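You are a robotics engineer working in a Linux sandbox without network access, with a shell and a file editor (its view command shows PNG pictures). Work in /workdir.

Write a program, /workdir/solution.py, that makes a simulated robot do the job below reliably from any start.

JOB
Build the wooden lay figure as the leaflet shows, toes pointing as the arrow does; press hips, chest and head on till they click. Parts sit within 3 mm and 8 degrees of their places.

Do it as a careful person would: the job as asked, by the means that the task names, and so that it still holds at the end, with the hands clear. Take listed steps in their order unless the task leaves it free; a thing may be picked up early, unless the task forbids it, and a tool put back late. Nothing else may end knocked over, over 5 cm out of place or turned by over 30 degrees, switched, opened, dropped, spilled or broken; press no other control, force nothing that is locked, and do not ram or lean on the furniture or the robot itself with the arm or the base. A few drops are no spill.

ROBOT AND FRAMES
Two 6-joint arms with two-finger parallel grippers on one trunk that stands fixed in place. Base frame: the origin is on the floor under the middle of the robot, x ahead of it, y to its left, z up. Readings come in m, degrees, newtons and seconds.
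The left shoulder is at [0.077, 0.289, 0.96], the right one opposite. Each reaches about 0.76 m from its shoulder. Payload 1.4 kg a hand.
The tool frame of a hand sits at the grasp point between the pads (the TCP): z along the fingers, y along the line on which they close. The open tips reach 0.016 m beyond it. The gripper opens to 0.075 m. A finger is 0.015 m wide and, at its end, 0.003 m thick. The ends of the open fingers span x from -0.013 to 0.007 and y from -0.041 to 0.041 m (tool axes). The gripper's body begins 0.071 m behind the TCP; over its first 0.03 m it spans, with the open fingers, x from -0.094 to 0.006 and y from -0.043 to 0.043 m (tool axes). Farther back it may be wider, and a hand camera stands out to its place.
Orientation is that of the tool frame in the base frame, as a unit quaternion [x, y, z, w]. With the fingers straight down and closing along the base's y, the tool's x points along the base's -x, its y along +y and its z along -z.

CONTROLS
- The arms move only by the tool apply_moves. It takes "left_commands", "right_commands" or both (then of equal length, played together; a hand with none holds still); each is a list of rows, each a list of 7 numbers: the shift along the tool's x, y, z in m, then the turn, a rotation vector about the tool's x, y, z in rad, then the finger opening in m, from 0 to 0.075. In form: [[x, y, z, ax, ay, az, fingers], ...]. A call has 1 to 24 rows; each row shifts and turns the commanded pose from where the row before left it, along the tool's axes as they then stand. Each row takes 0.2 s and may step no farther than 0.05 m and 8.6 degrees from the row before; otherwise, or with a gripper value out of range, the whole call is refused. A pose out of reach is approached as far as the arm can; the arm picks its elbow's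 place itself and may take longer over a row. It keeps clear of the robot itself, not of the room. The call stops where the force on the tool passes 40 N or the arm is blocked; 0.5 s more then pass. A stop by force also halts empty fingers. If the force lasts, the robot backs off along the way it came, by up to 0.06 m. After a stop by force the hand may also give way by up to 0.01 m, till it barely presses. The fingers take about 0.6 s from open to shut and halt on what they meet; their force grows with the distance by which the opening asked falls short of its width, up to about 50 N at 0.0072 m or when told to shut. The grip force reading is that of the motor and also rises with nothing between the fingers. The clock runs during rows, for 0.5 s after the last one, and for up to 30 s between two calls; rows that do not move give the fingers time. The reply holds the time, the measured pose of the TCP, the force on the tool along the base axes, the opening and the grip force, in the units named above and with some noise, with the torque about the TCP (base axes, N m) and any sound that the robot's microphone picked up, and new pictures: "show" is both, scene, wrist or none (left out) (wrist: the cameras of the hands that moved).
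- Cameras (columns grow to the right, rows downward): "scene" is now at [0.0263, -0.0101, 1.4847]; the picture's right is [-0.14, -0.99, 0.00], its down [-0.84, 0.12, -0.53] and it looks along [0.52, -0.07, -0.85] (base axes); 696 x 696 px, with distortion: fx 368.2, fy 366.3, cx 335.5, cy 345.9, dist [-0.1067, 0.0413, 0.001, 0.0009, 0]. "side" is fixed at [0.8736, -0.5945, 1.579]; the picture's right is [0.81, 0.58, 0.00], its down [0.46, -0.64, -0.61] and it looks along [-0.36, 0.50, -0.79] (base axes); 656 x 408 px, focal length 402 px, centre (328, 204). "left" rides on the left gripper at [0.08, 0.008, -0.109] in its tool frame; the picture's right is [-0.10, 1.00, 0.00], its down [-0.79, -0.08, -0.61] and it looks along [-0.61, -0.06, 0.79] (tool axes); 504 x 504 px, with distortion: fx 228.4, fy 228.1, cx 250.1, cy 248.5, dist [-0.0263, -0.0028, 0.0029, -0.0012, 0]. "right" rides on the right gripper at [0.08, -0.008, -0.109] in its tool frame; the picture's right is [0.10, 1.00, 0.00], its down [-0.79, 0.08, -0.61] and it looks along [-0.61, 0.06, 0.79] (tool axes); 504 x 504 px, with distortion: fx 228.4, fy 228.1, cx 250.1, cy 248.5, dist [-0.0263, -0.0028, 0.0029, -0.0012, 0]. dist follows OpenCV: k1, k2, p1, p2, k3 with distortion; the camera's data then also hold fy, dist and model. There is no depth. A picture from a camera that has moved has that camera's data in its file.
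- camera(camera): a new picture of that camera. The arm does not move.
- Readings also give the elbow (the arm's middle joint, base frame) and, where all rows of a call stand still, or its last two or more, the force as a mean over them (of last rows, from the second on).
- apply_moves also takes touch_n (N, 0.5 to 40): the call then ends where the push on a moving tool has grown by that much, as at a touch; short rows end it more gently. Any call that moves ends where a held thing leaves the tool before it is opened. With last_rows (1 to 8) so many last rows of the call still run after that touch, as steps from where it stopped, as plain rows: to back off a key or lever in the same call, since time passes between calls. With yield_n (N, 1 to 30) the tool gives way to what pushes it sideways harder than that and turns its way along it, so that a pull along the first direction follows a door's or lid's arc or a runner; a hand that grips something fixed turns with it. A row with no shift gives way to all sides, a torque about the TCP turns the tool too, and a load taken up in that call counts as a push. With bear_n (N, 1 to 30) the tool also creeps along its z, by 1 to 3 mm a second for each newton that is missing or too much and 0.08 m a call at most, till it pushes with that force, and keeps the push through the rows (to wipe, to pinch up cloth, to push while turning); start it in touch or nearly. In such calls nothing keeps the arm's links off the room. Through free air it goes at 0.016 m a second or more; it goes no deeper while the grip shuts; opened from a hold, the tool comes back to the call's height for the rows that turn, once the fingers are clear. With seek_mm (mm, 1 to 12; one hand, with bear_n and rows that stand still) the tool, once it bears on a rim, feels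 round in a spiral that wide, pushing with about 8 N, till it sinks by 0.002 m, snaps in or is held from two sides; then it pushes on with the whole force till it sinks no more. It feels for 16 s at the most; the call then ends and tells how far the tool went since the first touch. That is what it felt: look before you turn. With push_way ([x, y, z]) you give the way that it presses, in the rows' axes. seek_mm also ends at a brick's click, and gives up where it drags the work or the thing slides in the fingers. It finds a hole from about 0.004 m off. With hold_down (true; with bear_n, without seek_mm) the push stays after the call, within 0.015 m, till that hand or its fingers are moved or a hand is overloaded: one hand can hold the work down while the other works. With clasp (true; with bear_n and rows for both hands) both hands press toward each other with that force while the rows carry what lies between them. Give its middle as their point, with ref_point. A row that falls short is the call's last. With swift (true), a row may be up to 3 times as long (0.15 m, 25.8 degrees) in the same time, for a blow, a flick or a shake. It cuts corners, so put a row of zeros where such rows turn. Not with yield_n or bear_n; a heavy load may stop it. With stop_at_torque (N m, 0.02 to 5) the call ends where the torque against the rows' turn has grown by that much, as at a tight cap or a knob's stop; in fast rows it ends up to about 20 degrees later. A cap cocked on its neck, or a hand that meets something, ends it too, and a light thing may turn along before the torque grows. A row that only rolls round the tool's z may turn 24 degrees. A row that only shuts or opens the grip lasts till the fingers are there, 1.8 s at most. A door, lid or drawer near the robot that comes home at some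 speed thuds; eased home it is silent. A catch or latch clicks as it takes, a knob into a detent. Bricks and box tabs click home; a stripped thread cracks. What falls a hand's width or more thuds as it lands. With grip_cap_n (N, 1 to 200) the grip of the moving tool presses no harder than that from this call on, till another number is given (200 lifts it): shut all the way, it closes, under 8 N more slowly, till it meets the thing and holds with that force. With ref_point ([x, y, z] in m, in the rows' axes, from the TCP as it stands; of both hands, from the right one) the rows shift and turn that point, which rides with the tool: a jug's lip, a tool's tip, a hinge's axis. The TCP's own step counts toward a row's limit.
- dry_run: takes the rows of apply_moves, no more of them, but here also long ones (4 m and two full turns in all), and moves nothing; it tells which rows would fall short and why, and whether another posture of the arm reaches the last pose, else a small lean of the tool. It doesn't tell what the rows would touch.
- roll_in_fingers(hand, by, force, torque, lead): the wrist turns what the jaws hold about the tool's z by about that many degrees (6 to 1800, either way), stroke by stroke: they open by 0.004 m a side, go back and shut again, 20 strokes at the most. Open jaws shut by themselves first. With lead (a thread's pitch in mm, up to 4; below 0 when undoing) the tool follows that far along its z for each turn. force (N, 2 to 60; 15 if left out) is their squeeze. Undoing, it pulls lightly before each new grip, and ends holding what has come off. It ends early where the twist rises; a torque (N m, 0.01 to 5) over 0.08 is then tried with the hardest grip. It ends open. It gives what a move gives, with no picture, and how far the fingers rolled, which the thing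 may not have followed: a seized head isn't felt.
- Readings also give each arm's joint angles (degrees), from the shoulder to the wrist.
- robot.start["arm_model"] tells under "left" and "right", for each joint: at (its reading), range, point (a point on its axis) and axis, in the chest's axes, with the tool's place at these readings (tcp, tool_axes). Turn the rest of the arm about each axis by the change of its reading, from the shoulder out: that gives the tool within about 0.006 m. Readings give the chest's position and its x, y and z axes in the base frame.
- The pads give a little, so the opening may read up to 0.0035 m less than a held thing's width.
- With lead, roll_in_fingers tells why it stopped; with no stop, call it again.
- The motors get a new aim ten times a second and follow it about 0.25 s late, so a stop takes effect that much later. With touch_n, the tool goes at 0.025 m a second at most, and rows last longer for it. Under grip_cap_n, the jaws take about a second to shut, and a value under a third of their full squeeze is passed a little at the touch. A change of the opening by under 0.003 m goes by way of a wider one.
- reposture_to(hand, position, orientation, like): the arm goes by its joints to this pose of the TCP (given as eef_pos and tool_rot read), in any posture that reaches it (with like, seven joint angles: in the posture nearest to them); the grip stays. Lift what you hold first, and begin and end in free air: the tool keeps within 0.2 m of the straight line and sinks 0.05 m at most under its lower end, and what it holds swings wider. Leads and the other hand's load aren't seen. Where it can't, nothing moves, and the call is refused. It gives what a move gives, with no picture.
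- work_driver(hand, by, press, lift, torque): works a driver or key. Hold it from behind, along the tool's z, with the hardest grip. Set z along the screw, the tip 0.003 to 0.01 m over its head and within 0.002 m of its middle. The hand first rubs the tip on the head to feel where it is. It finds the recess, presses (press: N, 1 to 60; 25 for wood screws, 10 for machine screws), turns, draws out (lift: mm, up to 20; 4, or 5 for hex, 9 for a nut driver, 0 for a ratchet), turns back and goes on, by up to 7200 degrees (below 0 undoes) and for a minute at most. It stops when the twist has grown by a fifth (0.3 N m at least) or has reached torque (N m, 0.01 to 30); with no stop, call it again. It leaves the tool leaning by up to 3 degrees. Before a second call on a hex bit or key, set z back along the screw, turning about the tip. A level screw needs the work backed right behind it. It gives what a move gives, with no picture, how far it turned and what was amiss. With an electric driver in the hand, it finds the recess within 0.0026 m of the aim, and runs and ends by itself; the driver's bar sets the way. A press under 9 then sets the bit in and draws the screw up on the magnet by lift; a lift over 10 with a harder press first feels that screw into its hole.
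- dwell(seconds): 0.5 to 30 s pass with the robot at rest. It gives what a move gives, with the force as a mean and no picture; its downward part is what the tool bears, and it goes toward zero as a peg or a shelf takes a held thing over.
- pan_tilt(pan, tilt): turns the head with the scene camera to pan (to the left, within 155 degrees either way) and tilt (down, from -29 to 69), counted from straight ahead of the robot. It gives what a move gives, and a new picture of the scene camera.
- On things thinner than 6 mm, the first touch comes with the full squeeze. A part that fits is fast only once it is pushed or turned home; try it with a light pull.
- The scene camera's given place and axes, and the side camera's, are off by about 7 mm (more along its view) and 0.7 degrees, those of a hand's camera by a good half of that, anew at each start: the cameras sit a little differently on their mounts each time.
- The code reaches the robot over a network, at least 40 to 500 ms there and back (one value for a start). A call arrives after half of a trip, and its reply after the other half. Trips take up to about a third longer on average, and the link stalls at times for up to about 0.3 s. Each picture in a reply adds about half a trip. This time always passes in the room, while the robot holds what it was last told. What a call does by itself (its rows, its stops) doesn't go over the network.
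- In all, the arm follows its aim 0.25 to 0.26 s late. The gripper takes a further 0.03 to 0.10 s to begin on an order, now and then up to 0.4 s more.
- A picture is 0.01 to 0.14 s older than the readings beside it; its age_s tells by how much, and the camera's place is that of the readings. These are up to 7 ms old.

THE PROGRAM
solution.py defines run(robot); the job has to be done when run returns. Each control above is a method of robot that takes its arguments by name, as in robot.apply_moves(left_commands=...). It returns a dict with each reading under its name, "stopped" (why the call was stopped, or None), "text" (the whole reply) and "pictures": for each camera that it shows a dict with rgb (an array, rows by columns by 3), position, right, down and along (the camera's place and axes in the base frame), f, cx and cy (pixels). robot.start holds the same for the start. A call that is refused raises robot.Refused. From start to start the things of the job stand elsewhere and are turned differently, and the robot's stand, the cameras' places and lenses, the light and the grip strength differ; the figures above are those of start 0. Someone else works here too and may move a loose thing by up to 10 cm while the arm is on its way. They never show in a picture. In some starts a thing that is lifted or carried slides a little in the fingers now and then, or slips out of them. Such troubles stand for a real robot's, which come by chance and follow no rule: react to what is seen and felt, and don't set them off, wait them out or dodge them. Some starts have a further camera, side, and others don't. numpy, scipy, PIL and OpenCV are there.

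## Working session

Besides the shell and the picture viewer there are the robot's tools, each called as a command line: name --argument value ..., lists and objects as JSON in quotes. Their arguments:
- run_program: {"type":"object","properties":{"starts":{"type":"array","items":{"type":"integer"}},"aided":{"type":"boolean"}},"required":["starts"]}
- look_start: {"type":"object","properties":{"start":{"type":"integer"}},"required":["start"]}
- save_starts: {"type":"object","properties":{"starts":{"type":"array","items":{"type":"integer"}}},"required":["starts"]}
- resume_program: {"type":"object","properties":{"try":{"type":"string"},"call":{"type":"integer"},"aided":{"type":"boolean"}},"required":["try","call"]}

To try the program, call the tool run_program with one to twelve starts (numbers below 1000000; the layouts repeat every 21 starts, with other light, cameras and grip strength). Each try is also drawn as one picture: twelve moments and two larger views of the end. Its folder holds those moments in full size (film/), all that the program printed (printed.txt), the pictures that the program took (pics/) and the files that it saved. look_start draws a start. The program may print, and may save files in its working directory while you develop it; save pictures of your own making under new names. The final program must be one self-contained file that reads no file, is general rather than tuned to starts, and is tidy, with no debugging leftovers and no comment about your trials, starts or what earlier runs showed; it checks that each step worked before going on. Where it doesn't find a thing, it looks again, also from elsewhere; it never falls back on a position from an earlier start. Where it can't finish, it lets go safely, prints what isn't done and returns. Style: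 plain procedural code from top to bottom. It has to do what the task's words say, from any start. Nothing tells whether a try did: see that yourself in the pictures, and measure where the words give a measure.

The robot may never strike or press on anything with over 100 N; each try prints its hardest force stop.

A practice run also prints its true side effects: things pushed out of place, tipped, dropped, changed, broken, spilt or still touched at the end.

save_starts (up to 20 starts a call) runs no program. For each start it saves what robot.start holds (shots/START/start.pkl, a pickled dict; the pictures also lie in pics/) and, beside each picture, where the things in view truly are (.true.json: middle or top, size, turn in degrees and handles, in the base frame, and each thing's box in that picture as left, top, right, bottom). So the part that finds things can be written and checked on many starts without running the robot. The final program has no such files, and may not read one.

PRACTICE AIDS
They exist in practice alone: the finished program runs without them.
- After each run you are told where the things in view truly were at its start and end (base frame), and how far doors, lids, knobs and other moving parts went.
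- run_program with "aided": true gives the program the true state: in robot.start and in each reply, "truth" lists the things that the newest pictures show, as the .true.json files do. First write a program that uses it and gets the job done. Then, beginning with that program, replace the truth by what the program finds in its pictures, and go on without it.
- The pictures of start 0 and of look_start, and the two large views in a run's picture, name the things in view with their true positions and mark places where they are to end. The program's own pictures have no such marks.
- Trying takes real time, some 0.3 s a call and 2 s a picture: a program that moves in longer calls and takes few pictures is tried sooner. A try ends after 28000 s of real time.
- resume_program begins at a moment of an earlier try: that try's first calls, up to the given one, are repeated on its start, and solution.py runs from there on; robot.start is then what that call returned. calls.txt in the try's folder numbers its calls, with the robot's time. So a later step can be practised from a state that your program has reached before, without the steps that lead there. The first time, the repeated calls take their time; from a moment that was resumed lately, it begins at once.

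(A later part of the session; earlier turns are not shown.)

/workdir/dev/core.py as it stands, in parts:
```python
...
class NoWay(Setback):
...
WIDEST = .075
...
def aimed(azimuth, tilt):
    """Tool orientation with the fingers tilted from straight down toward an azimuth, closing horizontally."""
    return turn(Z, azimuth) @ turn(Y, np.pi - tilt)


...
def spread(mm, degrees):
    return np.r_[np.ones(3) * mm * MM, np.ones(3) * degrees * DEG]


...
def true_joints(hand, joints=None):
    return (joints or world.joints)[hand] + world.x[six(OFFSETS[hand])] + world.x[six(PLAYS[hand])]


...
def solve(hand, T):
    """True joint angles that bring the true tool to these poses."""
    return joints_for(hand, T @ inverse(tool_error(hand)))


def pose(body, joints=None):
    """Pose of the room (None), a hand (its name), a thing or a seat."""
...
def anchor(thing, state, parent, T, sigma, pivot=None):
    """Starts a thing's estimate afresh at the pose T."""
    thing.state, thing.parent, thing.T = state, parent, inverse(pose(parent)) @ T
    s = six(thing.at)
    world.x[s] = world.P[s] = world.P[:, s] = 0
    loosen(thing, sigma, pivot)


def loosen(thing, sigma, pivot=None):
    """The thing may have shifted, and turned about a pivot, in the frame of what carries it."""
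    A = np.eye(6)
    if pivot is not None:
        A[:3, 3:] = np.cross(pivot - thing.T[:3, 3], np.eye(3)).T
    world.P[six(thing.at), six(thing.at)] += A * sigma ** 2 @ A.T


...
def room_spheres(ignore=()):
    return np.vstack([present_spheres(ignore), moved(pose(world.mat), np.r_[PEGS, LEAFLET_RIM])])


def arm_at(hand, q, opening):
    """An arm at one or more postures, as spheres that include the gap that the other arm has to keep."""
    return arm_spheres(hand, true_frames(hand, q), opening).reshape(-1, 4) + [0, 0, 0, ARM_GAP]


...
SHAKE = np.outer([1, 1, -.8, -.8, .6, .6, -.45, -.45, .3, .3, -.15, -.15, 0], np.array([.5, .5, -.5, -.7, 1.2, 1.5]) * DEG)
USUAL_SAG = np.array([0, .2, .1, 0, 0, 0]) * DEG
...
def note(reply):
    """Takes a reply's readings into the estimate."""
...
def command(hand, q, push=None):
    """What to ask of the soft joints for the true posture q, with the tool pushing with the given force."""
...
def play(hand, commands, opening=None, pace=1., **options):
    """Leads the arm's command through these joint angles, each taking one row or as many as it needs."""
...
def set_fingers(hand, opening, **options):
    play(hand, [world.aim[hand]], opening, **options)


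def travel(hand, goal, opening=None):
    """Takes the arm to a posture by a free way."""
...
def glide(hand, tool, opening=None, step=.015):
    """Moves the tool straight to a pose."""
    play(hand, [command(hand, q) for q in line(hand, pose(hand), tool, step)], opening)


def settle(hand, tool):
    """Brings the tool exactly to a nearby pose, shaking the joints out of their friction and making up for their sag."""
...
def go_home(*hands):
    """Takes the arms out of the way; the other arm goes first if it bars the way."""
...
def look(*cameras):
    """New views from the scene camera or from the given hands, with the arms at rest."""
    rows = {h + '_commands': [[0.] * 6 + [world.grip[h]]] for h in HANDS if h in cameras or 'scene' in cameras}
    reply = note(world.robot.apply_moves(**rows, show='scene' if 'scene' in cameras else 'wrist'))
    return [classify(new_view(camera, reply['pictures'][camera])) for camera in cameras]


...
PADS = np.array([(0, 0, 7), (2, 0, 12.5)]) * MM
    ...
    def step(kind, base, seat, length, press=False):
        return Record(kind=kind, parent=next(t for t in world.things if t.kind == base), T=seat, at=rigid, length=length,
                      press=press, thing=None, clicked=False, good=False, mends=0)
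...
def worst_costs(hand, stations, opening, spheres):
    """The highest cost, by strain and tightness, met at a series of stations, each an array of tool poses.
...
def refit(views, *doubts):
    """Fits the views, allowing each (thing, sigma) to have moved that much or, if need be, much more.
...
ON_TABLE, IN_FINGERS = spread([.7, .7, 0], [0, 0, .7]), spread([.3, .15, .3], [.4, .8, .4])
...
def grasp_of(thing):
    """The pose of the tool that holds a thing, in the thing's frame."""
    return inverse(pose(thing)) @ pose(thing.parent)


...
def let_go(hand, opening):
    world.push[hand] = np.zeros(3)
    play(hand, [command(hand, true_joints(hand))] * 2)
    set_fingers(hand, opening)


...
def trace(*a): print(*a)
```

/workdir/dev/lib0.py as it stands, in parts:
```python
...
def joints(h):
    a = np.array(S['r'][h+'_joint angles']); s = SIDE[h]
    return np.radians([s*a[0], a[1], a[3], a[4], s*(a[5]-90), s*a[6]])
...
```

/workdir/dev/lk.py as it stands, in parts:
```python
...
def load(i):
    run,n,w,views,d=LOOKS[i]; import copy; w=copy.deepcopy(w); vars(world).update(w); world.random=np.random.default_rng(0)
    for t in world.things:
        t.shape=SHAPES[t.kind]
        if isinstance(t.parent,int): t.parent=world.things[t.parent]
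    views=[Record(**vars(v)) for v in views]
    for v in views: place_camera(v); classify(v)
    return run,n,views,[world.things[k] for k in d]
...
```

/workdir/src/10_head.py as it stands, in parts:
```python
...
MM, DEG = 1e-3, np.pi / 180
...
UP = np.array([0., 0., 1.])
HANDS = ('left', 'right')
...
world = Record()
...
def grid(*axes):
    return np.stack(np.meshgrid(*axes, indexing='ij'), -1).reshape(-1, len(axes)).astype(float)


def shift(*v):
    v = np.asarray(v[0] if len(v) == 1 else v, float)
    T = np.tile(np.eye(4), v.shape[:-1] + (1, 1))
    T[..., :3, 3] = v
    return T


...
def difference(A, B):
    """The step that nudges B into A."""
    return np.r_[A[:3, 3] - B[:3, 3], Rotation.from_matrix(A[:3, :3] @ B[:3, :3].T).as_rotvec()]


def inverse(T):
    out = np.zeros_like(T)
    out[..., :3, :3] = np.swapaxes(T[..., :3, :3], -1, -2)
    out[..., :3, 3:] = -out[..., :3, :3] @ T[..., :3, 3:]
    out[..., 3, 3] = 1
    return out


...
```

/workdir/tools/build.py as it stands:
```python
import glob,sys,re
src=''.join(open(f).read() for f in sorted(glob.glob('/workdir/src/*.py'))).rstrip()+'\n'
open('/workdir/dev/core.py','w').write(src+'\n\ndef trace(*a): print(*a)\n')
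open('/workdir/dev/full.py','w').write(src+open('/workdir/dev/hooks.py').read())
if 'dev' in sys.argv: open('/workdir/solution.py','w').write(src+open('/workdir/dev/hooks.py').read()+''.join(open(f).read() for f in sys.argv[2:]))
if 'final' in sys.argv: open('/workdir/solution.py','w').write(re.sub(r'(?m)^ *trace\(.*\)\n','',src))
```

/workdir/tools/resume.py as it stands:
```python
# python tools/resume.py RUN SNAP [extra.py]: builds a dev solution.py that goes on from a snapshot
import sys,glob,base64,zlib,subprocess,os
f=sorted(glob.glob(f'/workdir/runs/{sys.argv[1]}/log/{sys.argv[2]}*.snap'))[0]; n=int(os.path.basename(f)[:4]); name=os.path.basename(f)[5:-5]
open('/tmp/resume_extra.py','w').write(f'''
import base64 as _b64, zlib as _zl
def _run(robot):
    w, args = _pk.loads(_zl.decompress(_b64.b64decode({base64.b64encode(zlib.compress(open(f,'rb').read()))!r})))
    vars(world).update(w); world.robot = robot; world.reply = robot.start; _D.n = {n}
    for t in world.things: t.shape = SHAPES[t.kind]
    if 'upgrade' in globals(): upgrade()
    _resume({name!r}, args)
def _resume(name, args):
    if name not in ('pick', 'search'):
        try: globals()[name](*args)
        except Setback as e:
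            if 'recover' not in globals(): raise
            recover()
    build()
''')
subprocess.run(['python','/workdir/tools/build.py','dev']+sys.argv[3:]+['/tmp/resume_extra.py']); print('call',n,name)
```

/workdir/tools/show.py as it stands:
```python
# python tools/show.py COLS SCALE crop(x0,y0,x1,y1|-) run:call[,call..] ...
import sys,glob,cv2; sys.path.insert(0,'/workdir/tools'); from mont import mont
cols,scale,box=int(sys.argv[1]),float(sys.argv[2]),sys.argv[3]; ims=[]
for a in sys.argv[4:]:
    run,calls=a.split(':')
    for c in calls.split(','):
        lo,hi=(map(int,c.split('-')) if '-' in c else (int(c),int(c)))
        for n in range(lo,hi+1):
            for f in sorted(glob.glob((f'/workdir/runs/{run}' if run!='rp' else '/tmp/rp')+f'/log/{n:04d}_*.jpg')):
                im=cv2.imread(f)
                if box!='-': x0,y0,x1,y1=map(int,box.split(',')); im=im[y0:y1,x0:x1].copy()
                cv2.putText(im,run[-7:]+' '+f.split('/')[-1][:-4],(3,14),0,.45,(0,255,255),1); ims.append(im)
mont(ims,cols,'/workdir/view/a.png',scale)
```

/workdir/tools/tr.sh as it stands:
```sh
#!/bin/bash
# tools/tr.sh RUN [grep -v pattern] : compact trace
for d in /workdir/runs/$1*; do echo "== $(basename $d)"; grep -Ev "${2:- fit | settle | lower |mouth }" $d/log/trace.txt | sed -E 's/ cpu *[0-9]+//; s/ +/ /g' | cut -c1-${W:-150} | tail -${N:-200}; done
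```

```bash
cd /workdir && N=120 W=100 tools/tr.sh 016_start0 "^ |Trace|settle| fit |waist"
```

```text
== 016_start0
[ 372 805s] hips [-0.53 -0.24 0.72 -6.17 -0.12 -0.62]
[ 372 805s] chest [ 0.09 0.1 -0.15 -0.84 0.13 1.07]
[ 377 815s] press 0 [-0.04 -0.91 0.49] [5.9, 4.2, 3.1]
[ 378 816s] press 2 [-0.86 0.85 -0.53] [-0.6, -0.1, 1.7]
[ 379 818s] press 3.5 [-0.32 1.72 -1.19] [-4.6, -1.8, 0.9]
[ 380 819s] press 5 [-0.21 1.4 -1.43] [1.2, 0.2, 4.9]
[ 381 820s] press 7 [-1.11 2.74 -2.11] [-0.1, 1.3, 7.1]
[ 382 821s] press 9 [-0.72 3.7 -2.34] [0.2, 1.2, 9.2]
[ 383 822s] press 12 [-2.08 5.58 -3.58] [-1.8, -0.1, 10.3]
[ 386 827s] hips [-0.82 -0.58 0.85 -6.48 0.18 -0.74]
[ 386 827s] chest [ 0.08 0.16 -0.33 -0.48 -0.32 1.21]
[ 390 837s] side 3 [-1.01 1.35 -1.47] [3.4, 2.0, 0.0]
[ 391 838s] side 4 [-0.53 3.74 -0.86] [-3.8, -2.1, -2.3]
[ 392 839s] side 5 [-1.11 4.8 -1.5 ] [5.0, 1.9, 1.6]
[ 393 840s] side 6 [-0.82 4.69 -1.08] [0.2, 0.5, -0.3]
[ 394 841s] side 7 [-0.77 5.79 -1.32] [-0.6, -0.5, 0.6]
[ 395 842s] side 8 [-0.81 6.99 -1.23] [0.0, -0.8, -1.2]
[ 396 843s] side 9 [-0.78 7.71 -1.3 ] [0.5, 0.0, 0.1]
[ 397 844s] side 10 [-0.91 9.08 -1.55] [-1.0, -0.1, 0.1]
[ 398 845s] side 11 [-0.71 11.45 -1.61] [-0.4, -1.6, 0.9]
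[ 399 846s] side 12 [-0.71 11.48 -1.75] [-0.2, -1.7, -0.3]
[ 400 847s] side 13 [-0.86 12.69 -1.45] [-1.0, -1.6, -0.9]
[ 401 848s] side 14 [ 0.04 13.29 -0.28] [2.0, 0.4, 0.5]
[ 402 849s] side 15 [ 0.08 14.64 -0.14] [0.2, -0.4, 0.5]
[ 405 852s] hips [-0.52 -0.19 2.11 -0.02 0.68 0. ]
[ 405 852s] chest [-0.11 -0.01 -0.19 0.35 -0.71 1.86]
[ 409 860s] press 0 [ 0.57 -0.34 -0.55] [2.6, 0.9, 1.1]
[ 410 861s] press 2 [ 0.04 0.67 -1.4 ] [-0.9, -1.0, 1.0]
[ 411 862s] press 3.5 [-0.04 0.86 -1.87] [2.1, 1.5, 3.7]
[ 412 864s] press 5 [ 0.31 2.39 -2.54] [-2.0, -0.5, 3.7]
[ 413 865s] press 7 [-0.75 3.69 -2.72] [-0.9, -0.3, 4.2]
[ 414 866s] press 9 [-0.53 3.64 -3.38] [0.8, 0.5, 8.2]
[ 415 868s] press 12 [-1.09 5.92 -4.46] [-0.9, -0.1, 11.3]
[ 418 872s] hips [-0.33 -0.21 1.2 -2.26 -1.48 0.55]
[ 418 872s] chest [ 1.88 0.06 -0.61 -1.54 1.03 1.6 ]
[ 423 884s] side 3 [-0.27 -2.05 -0.17] [-0.8, -0.5, -1.4]
[ 424 885s] side 4 [-0.62 -3.53 -0.27] [-0.6, -1.3, -1.3]
[ 425 886s] side 5 [-1.49 -4.62 -0.46] [-3.3, -1.8, -1.1]
[ 426 887s] side 6 [-1.47 -5.51 -0.86] [0.2, 0.6, -0.4]
[ 427 888s] side 7 [-1.42 -5.55 -0.65] [-1.6, 0.2, -0.4]
[ 428 889s] side 8 [-1.7 -7.16 -0.93] [-0.7, -0.4, -1.4]
[ 429 890s] side 9 [-1.62 -8.37 -0.99] [0.3, -0.1, -1.0]
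[ 430 891s] side 10 [-1.74 -8.91 -0.88] [-1.1, -0.3, -0.6]
[ 431 892s] side 11 [ -1.7 -10.26 -0.91] [0.8, 0.3, 0.6]
[ 432 893s] side 12 [ -1.55 -11.64 -1.03] [1.0, 0.4, 0.8]
[ 433 894s] side 13 [ -1.6 -12.14 -0.98] [-2.5, -1.2, -2.2]
[ 434 895s] side 14 [ -1.71 -13.62 -1.15] [0.3, 0.7, -0.1]
[ 435 896s] side 15 [ -1.9 -14.61 -1.52] [5.3, 2.8, 1.9]
[ 438 899s] hips [-0.25 0.28 0.74 2.11 -1.13 0.5 ]
[ 438 899s] chest [ 1.06 0.16 -0.07 -0.34 1.15 1.09]
[ 444 912s] press 0 [ 1.07 -1.48 0.76] [1.4, 0.1, 1.5]
[ 445 913s] press 2 [ 0.14 -2.15 -0. ] [1.0, -0.3, 2.1]
[ 446 914s] press 3.5 [ 0.32 -1.97 -0.52] [1.5, 1.3, 4.2]
[ 447 916s] press 5 [-0.54 -1.89 -1.08] [1.8, 0.0, 4.8]
[ 448 917s] press 7 [-1.06 -1.55 -1.82] [-0.5, -1.1, 6.0]
[ 449 918s] press 9 [-1.84 -1.46 -2.37] [0.4, -0.6, 8.6]
[ 450 919s] press 12 [-2.82 -0.75 -4.09] [0.2, 0.3, 10.1]
[ 453 923s] hips [-0.15 0.8 0.77 4.42 -0.27 -0.08]
[ 453 923s] chest [ 0.5 0.27 0.12 -0.69 0.8 0.97]
[ 456 931s] side 3 [-0.53 2.14 -0.57] [0.8, -0.3, -0.6]
[ 457 932s] side 4 [-0.07 3.33 -0.26] [7.3, 3.4, 2.4]
[ 458 933s] side 5 [1.6 4.62 0.99] [-4.7, -3.7, -2.9]
[ 459 934s] side 6 [1.27 6.09 0.67] [0.6, -0.6, 0.2]
[ 460 935s] side 7 [1.24 6.17 0.7 ] [0.8, -0.2, 0.4]
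[ 461 936s] side 8 [0.84 7.33 0.57] [0.6, 0.9, 0.5]
[ 462 937s] side 9 [0.95 8.71 0.65] [0.3, 0.3, 0.2]
[ 463 938s] side 10 [1.02 8.76 0.6 ] [0.7, -1.2, -0.6]
[ 464 939s] side 11 [-1.94 10.25 -1.43] [4.5, 1.5, 1.0]
[ 465 940s] side 12 [-1.64 10.59 -1.12] [1.0, 0.2, 1.4]
[ 466 941s] side 13 [-1.88 13.05 -1.21] [0.7, -0.5, 0.9]
[ 467 942s] side 14 [-1.68 13.72 -0.96] [0.4, -0.6, 0.0]
[ 468 943s] side 15 [-1.43 14.8 -1.14] [0.9, 0.5, -0.4]
[ 471 946s] hips [-0.36 0.61 0.89 7.99 0.03 -0.51]
[ 471 946s] chest [ 0.15 0.17 -0.07 -0.85 0.15 1.41]
[ 475 954s] press 0 [ 0.39 -1.5 0.85] [3.5, 0.7, 0.5]
[ 476 955s] press 2 [ 0.65 -0.65 0.23] [6.1, 3.0, 4.3]
[ 477 956s] press 3.5 [-1.04 1.38 -0.63] [0.0, -0.3, 2.6]
[ 478 958s] press 5 [-1.48 0.86 -0.76] [-1.4, -0.9, 3.5]
[ 479 959s] press 7 [-1.17 -0.17 -1.73] [0.5, 0.2, 6.4]
[ 480 960s] press 9 [-1.69 -0.64 -2.27] [1.5, 0.1, 8.2]
[ 481 961s] press 12 [-2.52 -0.62 -4.43] [0.2, -0.4, 10.4]
[ 484 965s] hips [-0.54 0.55 0.96 8.07 0.28 -0.38]
[ 484 965s] chest [-0.07 0.16 -0.17 -1.01 -0.05 1.5 ]
[ 484 965s] end; real 360 MB 141
```

```bash
cd /workdir && ls runs/016_start0/log/*.snap; cat > dev/x1.py <<'EOF'
def tilts():
    for t in world.things[1:5]:
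        if t.state == 'mounted' and t.kind != 'waist': loosen(t, spread([.3, .3, 1], [3, 3, 2]))
    refit(look(*HANDS), (world.things[0], ON_TABLE))
    for t in world.things[1:5]:
        if t.state == 'mounted' and t.kind != 'waist': trace('   ', t.kind, difference(inverse(pose(t.parent)) @ pose(t), np.eye(4)) / spread(1, 1))
def seat(thing, step, height):
    world.sounds = []; hand = thing.parent
    note(world.robot.start); world.aim[hand] = world.joints[hand]
    let_go(hand, .013); anchor(thing, 'mounted', step, pose(step), spread([.3, .3, 1], [.7, .7, 2])); step.thing = thing
    glide(hand, shift(UP * .025) @ pose(hand)); tilts()
    hips = world.things[1]; st = hips.parent
    az, tl = grid(np.array([90, 270]) * DEG, np.arange(45, 95, 5) * DEG).T
    tools = shift(UP * .012) @ aimed(az, tl) @ shift(-PADS[0])
    sp = np.vstack([room_spheres([hips]), arm_at('left', true_joints('left'), WIDEST) - [0, 0, 0, .02]])
    c = worst_costs(hand, [pose(st) @ tools @ shift(0, 0, -z) for z in (0, .03, .055)], WIDEST, sp); trace(c)
    if not np.isfinite(c.min()):
        go_home('left'); c = worst_costs(hand, [pose(st) @ tools @ shift(0, 0, -z) for z in (0, .03, .055)], WIDEST, room_spheres([hips])); trace(c)
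    tool = tools[c.argmin()]
    travel(hand, solve(hand, pose(st) @ tool @ shift(0, 0, -.055)), WIDEST); tilts()
    glide(hand, pose(st) @ tool); settle(hand, pose(hips) @ tool); tilts(); set_fingers(hand, 0, grip_cap_n=25); trace('open', world.opening[hand])
    grasp = inverse(pose(hips)) @ pose(hand)
    def say(w): trace(w, difference(inverse(pose(st)) @ pose(hand) @ inverse(grasp), np.eye(4)) / spread(1, 1), world.reply[hand + '_contact_force'])
    for lift in 0, .005, .009:
        world.push[hand] = np.zeros(3)
        settle(hand, pose(st) @ shift(UP * (lift + .001)) @ grasp); say(f'lift {lift}')
        for force in 2, 4, 6, 9, 12, 16:
            world.push[hand] = -UP * force
            play(hand, command(hand, solve(hand, pose(st) @ shift(UP * -.001) @ grasp)) + .3 * SHAKE[6:]); say(f'press {force}')
            if world.sounds: break
        if world.sounds: break
    let_go(hand, WIDEST); glide(hand, pose(hand) @ shift(0, 0, -.04)); tilts()
def build(): pass
EOF
python tools/resume.py 014_start0 0368 dev/x1.py
```

```text
call 368 seatls: cannot access 'runs/016_start0/log/*.snap': No such file or directory
```

resume_program --try "015_start0" --call 382

```text
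start 0: the program ran to its end; ended at 845 s after 23 calls; force stops 0; side effects: none; picture: runs/017_start0/film.png
truly, at the start (base frame, m): figure stand middle [0.558, 0.063, 0.82], turned 174.0 degrees; waist ball middle [0.474, -0.109, 0.746], turned 147.0 degrees; wooden foot middle [0.448, 0.022, 0.745], turned -137.0 degrees; wooden shin middle [0.455, 0.082, 0.763], turned 85.0 degrees; knee ball middle [0.453, -0.067, 0.746], turned 142.0 degrees; wooden thigh middle [0.462, 0.282, 0.766], turned -128.0 degrees; wooden upper arm middle [0.402, -0.265, 0.76], turned 102.0 degrees; wooden forearm middle [0.68, -0.273, 0.756], turned 101.0 degrees; wooden hand middle [0.734, -0.27, 0.753], turned -39.0 degrees; wooden foot middle [0.625, -0.253, 0.745], turned -4.0 degrees; wooden shin middle [0.697, -0.132, 0.763], turned 93.0 degrees; knee ball middle [0.388, -0.069, 0.746], turned 2.0 degrees; wooden thigh middle [0.468, 0.19, 0.766], turned 153.0 degrees; wooden upper arm middle [0.405, -0.353, 0.76], turned 118.0 degrees; wooden forearm middle [0.412, -0.099, 0.756], turned 77.0 degrees; wooden hand middle [0.754, -0.302, 0.753], turned 118.0 degrees
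truly, at the end (base frame, m): figure stand middle [0.539, -0.021, 0.82], turned 85.0 degrees; waist ball middle [0.54, -0.02, 0.926], turned 82.0 degrees; wooden foot middle [0.547, -0.04, 0.765], turned 86.0 degrees; wooden shin middle [0.538, -0.039, 0.796], turned 68.0 degrees; knee ball middle [0.538, -0.039, 0.828], turned 159.0 degrees; wooden thigh middle [0.541, -0.003, 0.862], turned 135.0 degrees; wooden upper arm middle [0.402, -0.265, 0.76], turned 102.0 degrees; wooden forearm middle [0.68, -0.273, 0.756], turned 101.0 degrees; wooden hand middle [0.734, -0.27, 0.753], turned -39.0 degrees; wooden foot middle [0.55, -0.002, 0.765], turned 92.0 degrees; wooden shin middle [0.541, -0.003, 0.796], turned 50.0 degrees; knee ball middle [0.541, -0.003, 0.828], turned 5.0 degrees; wooden thigh middle [0.538, -0.039, 0.862], turned -147.0 degrees; wooden upper arm middle [0.405, -0.353, 0.76], turned 118.0 degrees; wooden forearm middle [0.412, -0.099, 0.756], turned 77.0 degrees; wooden hand middle [0.754, -0.302, 0.753], turned 118.0 degrees
```

```bash
cd /workdir && N=120 W=130 tools/tr.sh 017_start0 "^ |Trace|settle| fit |waist"
```

```text
== 017_start0
[ 372 805s] hips [-0.5 -0.24 0.79 -6.27 -0.05 -0.46]
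[ 372 805s] chest [ 0.04 0.13 -0.2 -0.61 -0.02 1.03]
[ 372 805s] [inf inf inf inf inf inf inf inf inf inf inf inf inf inf inf inf inf inf inf inf]
[ 373 809s] [ inf inf inf inf inf inf inf inf inf inf inf inf inf inf 2.07 0.88 0.91 0.95 0.99 1.2 ]
[ 375 813s] hips [-0.49 -0.32 0.66 -5.65 0.06 -1.48]
[ 375 813s] chest [-0.26 -0.04 -0.36 2.6 0.53 0.14]
[ 376 813s] ['heard: snap'] None
[ 381 826s] hips [ 0.05 -0.39 0.31 1.09 7.28 -1.16]
[ 381 826s] chest [-0.32 -0.01 -0.14 1.64 0.55 0.12]
[ 382 828s] open 0.0002
[ 386 838s] lift 0 [ -4.34 4.11 -11.58 2.13 1.91 0.05] [0.2, 1.2, -3.1]
[ 387 841s] press 2 [ -4.31 5.14 -12.97 2.29 2.24 -0.08] [-1.5, 1.4, -0.5]
[ 391 845s] hips [ 0.42 -0.24 1.14 0.28 0.62 -2.13]
[ 391 845s] chest [-0.23 0.11 0.44 2.13 -0.9 -1.68]
[ 391 845s] end; real 106 MB 141
```

```bash
cd /workdir && python tools/show.py 3 .6 - 017_start0:375,381,391; grep -n "settle" runs/017_start0/log/trace.txt | cut -c1-80;  python - <<'EOF'
import pickle
for n in range(374,384):
    name,kw,e=pickle.load(open(f'/workdir/runs/017_start0/log/{n:04d}.pkl','rb')); print(n,len(kw.get('right_commands',[])),e['right_eef_pos'],e['right_contact_force'],e['right_opening'],e.get('heard'))
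EOF
```

```text
10:[ 377    818s cpu   3]     settle [-2.81  5.4   8.6 ]
11:[ 378    820s cpu   3]     settle [-0.73  3.83  7.  ]
12:[ 379    823s cpu   3]     settle [0.52 2.13 4.78]
13:[ 380    825s cpu   3]     settle [-0.67  0.55  0.41]
18:[ 383    831s cpu   3]     settle [ -5.99  -0.73 -14.55]
19:[ 384    834s cpu   3]     settle [ -5.77  -1.45 -13.63]
20:[ 385    836s cpu   3]     settle [ -5.47  -2.51 -13.19]
21:[ 386    838s cpu   3]     settle [ -4.11  -4.25 -11.77]
374 11 [0.4874, -0.0251, 0.925] [-0.8, 0.0, 1.7] 0.0123 None
375 1 [0.487, -0.0253, 0.9246] [-0.7, 1.1, 1.3] 0.0123 None
376 4 [0.5369, -0.0217, 0.9139] [-5.6, -2.1, 3.0] 0.0124 snap
377 13 [0.5362, -0.0202, 0.9054] [-3.5, -0.6, 1.4] 0.0124 None
378 9 [0.5382, -0.0218, 0.9038] [-2.4, 0.2, 1.4] 0.0123 None
379 9 [0.5394, -0.0235, 0.9016] [-3.8, 0.3, 3.0] 0.0124 None
380 9 [0.5381, -0.0251, 0.8973] [-2.8, 0.0, 1.4] 0.0124 None
381 1 [0.5381, -0.0251, 0.8973] [-2.5, 0.1, 1.8] 0.0124 None
382 1 [0.5337, -0.0287, 0.8853] [-2.6, 0.2, -0.9] 0.0002 None
383 13 [0.5261, -0.0288, 0.8697] [-2.0, 0.2, 0.0] 0.0002 None
```

View /workdir/view/a.png

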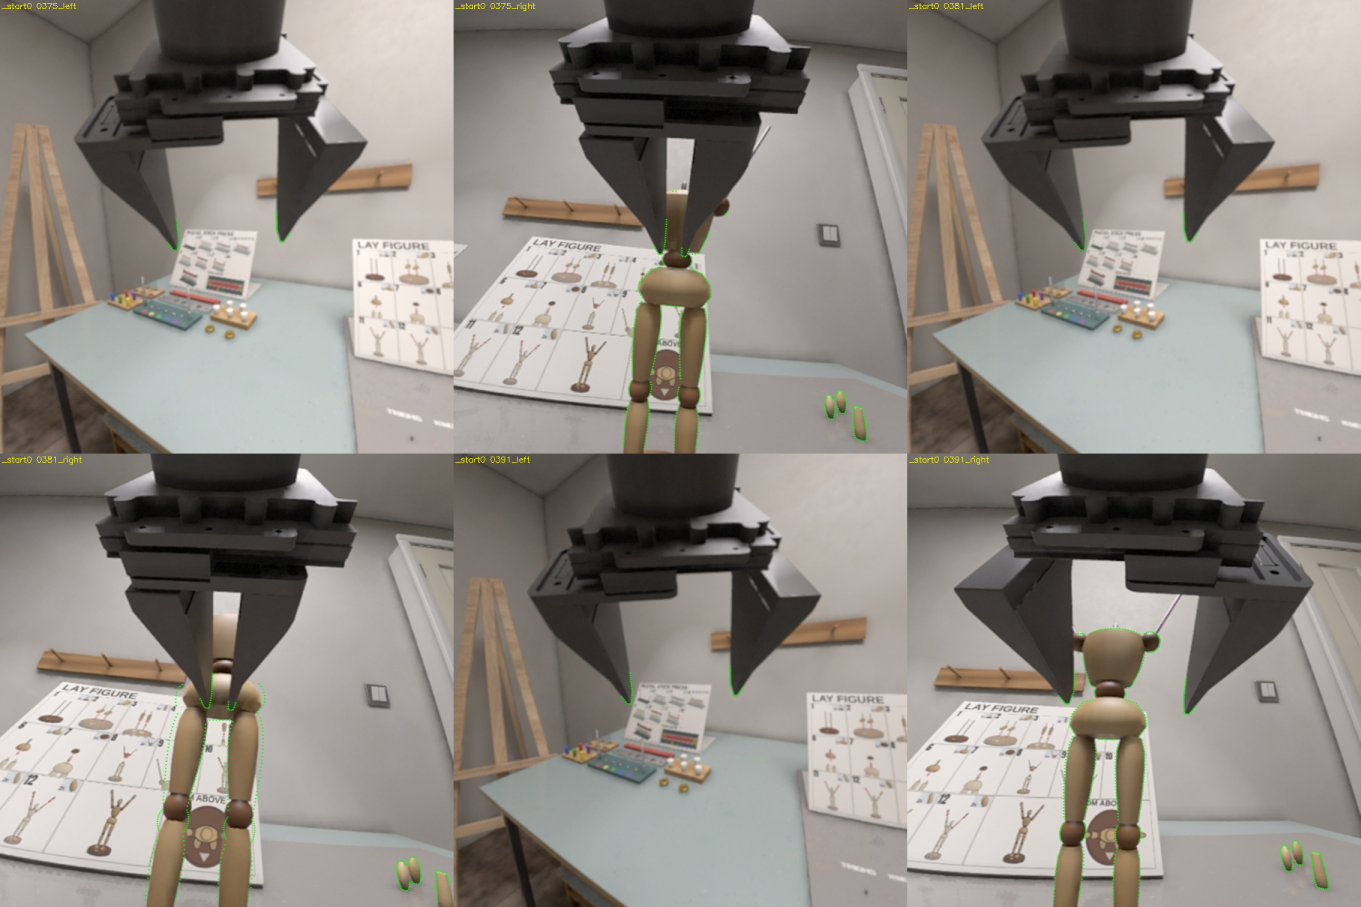

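```bash
cd /workdir && cat > dev/x1.py <<'EOF'
def tilts():
    for t in world.things[1:5]:
        if t.state == 'mounted' and t.kind != 'waist': loosen(t, spread([.3, .3, 1], [3, 3, 2]))
    refit(look(*HANDS), (world.things[0], ON_TABLE))
    trace('   ', *[f'{t.kind} {difference(inverse(pose(t.parent)) @ pose(t), np.eye(4))[2:] / spread(1, 1)[2:]}' for t in world.things[1:5] if t.state == 'mounted' and t.kind != 'waist'])
def seat(thing, step, height):
    world.sounds = []; hand = thing.parent; hips = world.things[1]; st = hips.parent
    note(world.robot.start); world.aim[hand] = world.joints[hand]
    g = grasp_of(thing); g = shift(0, 0, .0437) @ thing.turned @ g
    let_go(hand, .013); anchor(thing, 'mounted', step, pose(step), spread([.3, .3, 1], [.7, .7, 2])); step.thing = thing
    glide(hand, shift(UP * .025) @ pose(hand)); tilts()
    def say(w, grasp): trace(w, difference(inverse(pose(st)) @ pose(hand) @ inverse(grasp), np.eye(4)) / spread(1, 1), world.reply[hand + '_contact_force'])
    # A: by the neck pin
    settle(hand, pose(hips) @ g); set_fingers(hand, 0, grip_cap_n=15); trace('open', world.opening[hand]); tilts(); grasp = inverse(pose(hips)) @ pose(hand)
    for force in 0, 0, 2, 4, 6, 9, 12, 15:
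        world.push[hand] = -UP * force
        for _ in range(2):
            goal = solve(hand, pose(st) @ grasp); play(hand, command(hand, goal) + .3 * SHAKE[6:])
            world.sag[hand] = world.sag[hand] + .5 * (true_joints(hand) - goal)
        say(f'neck {force}', grasp); tilts()
        if world.sounds: break
    let_go(hand, .013); world.sag[hand] = USUAL_SAG; glide(hand, shift(UP * .025) @ pose(hand)); tilts()
    go_home('left')
    if not world.sounds or world.sounds[-1] == 'pop':
        world.sounds = []
        tool = shift(UP * .012) @ aimed(270 * DEG, 70 * DEG) @ shift(-PADS[0])
        travel(hand, solve(hand, pose(st) @ tool @ shift(0, 0, -.06))); set_fingers(hand, WIDEST); tilts()
        glide(hand, pose(st) @ tool); settle(hand, pose(hips) @ tool); tilts(); set_fingers(hand, 0, grip_cap_n=15); trace('open', world.opening[hand]); tilts()
        grasp = inverse(pose(hips)) @ pose(hand)
        for force in 0, 2, 4, 6, 9, 12, 16:
            world.push[hand] = -UP * force
            play(hand, command(hand, solve(hand, pose(st) @ grasp)) + .3 * SHAKE[6:]); say(f'press {force}', grasp)
            if world.sounds: break
        let_go(hand, WIDEST); glide(hand, pose(hand) @ shift(0, 0, -.06)); tilts()
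    travel(hand, solve(hand, shift(UP * .025) @ pose(st) @ g)); set_fingers(hand, .013); tilts(); down = pose(hips) @ g; settle(hand, down); n = len(world.sounds)
    for mm in range(2, 22):
        play(hand, [command(hand, solve(hand, down @ shift(0, mm * MM, 0)))] * 2)
        trace('side', mm, (inverse(down) @ pose(hand))[:3, 3] * 1e3, world.reply[hand + '_contact_force'], (world.aim[hand] - world.joints[hand]) / DEG)
        if len(world.sounds) > n: break
    tilts(); glide(hand, down); glide(hand, shift(UP * .025) @ down); tilts()
def build(): pass
EOF
python tools/resume.py 014_start0 0368 dev/x1.py
```

```text
call 368 seat
```

resume_program --try "015_start0" --call 382

```text
start 0: the program ran to its end; ended at 857 s after 31 calls; force stops 0; side effects: lf chest is still touched; picture: runs/018_start0/film.png
truly, at the start (base frame, m): figure stand middle [0.558, 0.063, 0.82], turned 174.0 degrees; waist ball middle [0.474, -0.109, 0.746], turned 147.0 degrees; wooden foot middle [0.448, 0.022, 0.745], turned -137.0 degrees; wooden shin middle [0.455, 0.082, 0.763], turned 85.0 degrees; knee ball middle [0.453, -0.067, 0.746], turned 142.0 degrees; wooden thigh middle [0.462, 0.282, 0.766], turned -128.0 degrees; wooden upper arm middle [0.402, -0.265, 0.76], turned 102.0 degrees; wooden forearm middle [0.68, -0.273, 0.756], turned 101.0 degrees; wooden hand middle [0.734, -0.27, 0.753], turned -39.0 degrees; wooden foot middle [0.625, -0.253, 0.745], turned -4.0 degrees; wooden shin middle [0.697, -0.132, 0.763], turned 93.0 degrees; knee ball middle [0.388, -0.069, 0.746], turned 2.0 degrees; wooden thigh middle [0.468, 0.19, 0.766], turned 153.0 degrees; wooden upper arm middle [0.405, -0.353, 0.76], turned 118.0 degrees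; wooden forearm middle [0.412, -0.099, 0.756], turned 77.0 degrees; wooden hand middle [0.754, -0.302, 0.753], turned 118.0 degrees
truly, at the end (base frame, m): figure stand middle [0.539, -0.024, 0.82], turned 88.0 degrees; waist ball middle [0.54, -0.023, 0.927], turned 112.0 degrees; wooden foot middle [0.548, -0.042, 0.765], turned 89.0 degrees; wooden shin middle [0.539, -0.042, 0.796], turned 68.0 degrees; knee ball middle [0.539, -0.042, 0.828], turned 139.0 degrees; wooden thigh middle [0.54, -0.005, 0.862], turned -137.0 degrees; wooden upper arm middle [0.402, -0.265, 0.76], turned 102.0 degrees; wooden forearm middle [0.68, -0.273, 0.756], turned 101.0 degrees; wooden hand middle [0.734, -0.27, 0.753], turned -39.0 degrees; wooden foot middle [0.549, -0.005, 0.765], turned 96.0 degrees; wooden shin middle [0.54, -0.006, 0.796], turned 54.0 degrees; knee ball middle [0.54, -0.006, 0.828], turned 16.0 degrees; wooden thigh middle [0.539, -0.042, 0.862], turned 144.0 degrees; wooden upper arm middle [0.405, -0.353, 0.76], turned 118.0 degrees; wooden forearm middle [0.412, -0.099, 0.756], turned 77.0 degrees; wooden hand middle [0.754, -0.302, 0.753], turned 118.0 degrees
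EXC Setback('the right arm was stopped: stopped in row 7 (right hand): the arm was blocked; the commanded pose is now the measured one')
```

```bash
cd /workdir && N=120 W=130 tools/tr.sh 018_start0 "^ |Trace|settle| fit |waist"
```

```text
== 018_start0
[ 372 805s] hips [ 0.74 -6.3 -0.06 -0.47] chest [-0.22 -0.65 0. 1.01]
[ 376 815s] open 0.0042
[ 377 816s] hips [ 0.98 -6.56 0.22 -0.68] chest [-0.06 -0.39 0. 1.42]
[ 379 820s] neck 0 [-0.99 -0.06 0.95 -0.01 0.27 -0.01] [-1.6, -1.2, -0.4]
[ 380 821s] hips [ 0.75 -0.69 0.07 0.03] chest [0.06 0.05 0.05 1.69]
[ 382 826s] neck 0 [ 0.04 -0.99 0.65 -0.1 -0.03 -0.05] [-1.1, -0.8, 0.0]
[ 383 827s] hips [0.71 0.28 0.35 0.74] chest [-0.01 -0.38 -0.22 1.6 ]
[ 385 832s] neck 2 [ 0.01 -0.73 0.25 -0.1 -0.11 0.08] [0.6, -0.3, 2.7]
[ 386 832s] hips [0.71 0.35 0.4 0.84] chest [-0.04 -0.46 -0.3 1.42]
[ 388 837s] neck 4 [ 0.39 0.54 0.06 0.07 -0.04 0.09] [-1.3, -1.4, 3.7]
[ 389 838s] hips [ 0.68 -0.06 0.63 0.76] chest [-0.06 -0.35 -0.51 1.6 ]
[ 391 842s] neck 6 [ 0.37 0.54 0.13 0.01 -0.18 -0.11] [-0.6, -1.1, 6.2]
[ 392 843s] hips [0.58 0.16 0.72 0.66] chest [-0.12 -0.49 -0.53 1.76]
[ 394 848s] neck 9 [ 0.23 0.6 -0.75 0.17 -0.03 -0.13] [-0.3, -1.1, 7.9]
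[ 395 849s] hips [0.46 0.17 0.8 0.73] chest [-0.09 -0.35 -0.65 1.77]
[ 397 853s] neck 12 [-0.98 0.54 -1.54 0.1 0.17 -0.09] [-1.3, 0.2, 10.6]
[ 398 854s] hips [0.45 0.63 0.84 0.62] chest [ 0.02 -0.18 -0.54 1.82]
[ 399 854s] [] stopped in row 7 (right hand): the arm was blocked; the commanded pose is now the measured one
<run_path>.Setback: the right arm was stopped: stopped in row 7 (right hand): the arm was blocked; the commanded pose is now the m
[ 399 857s] end; real 151 MB 141
```

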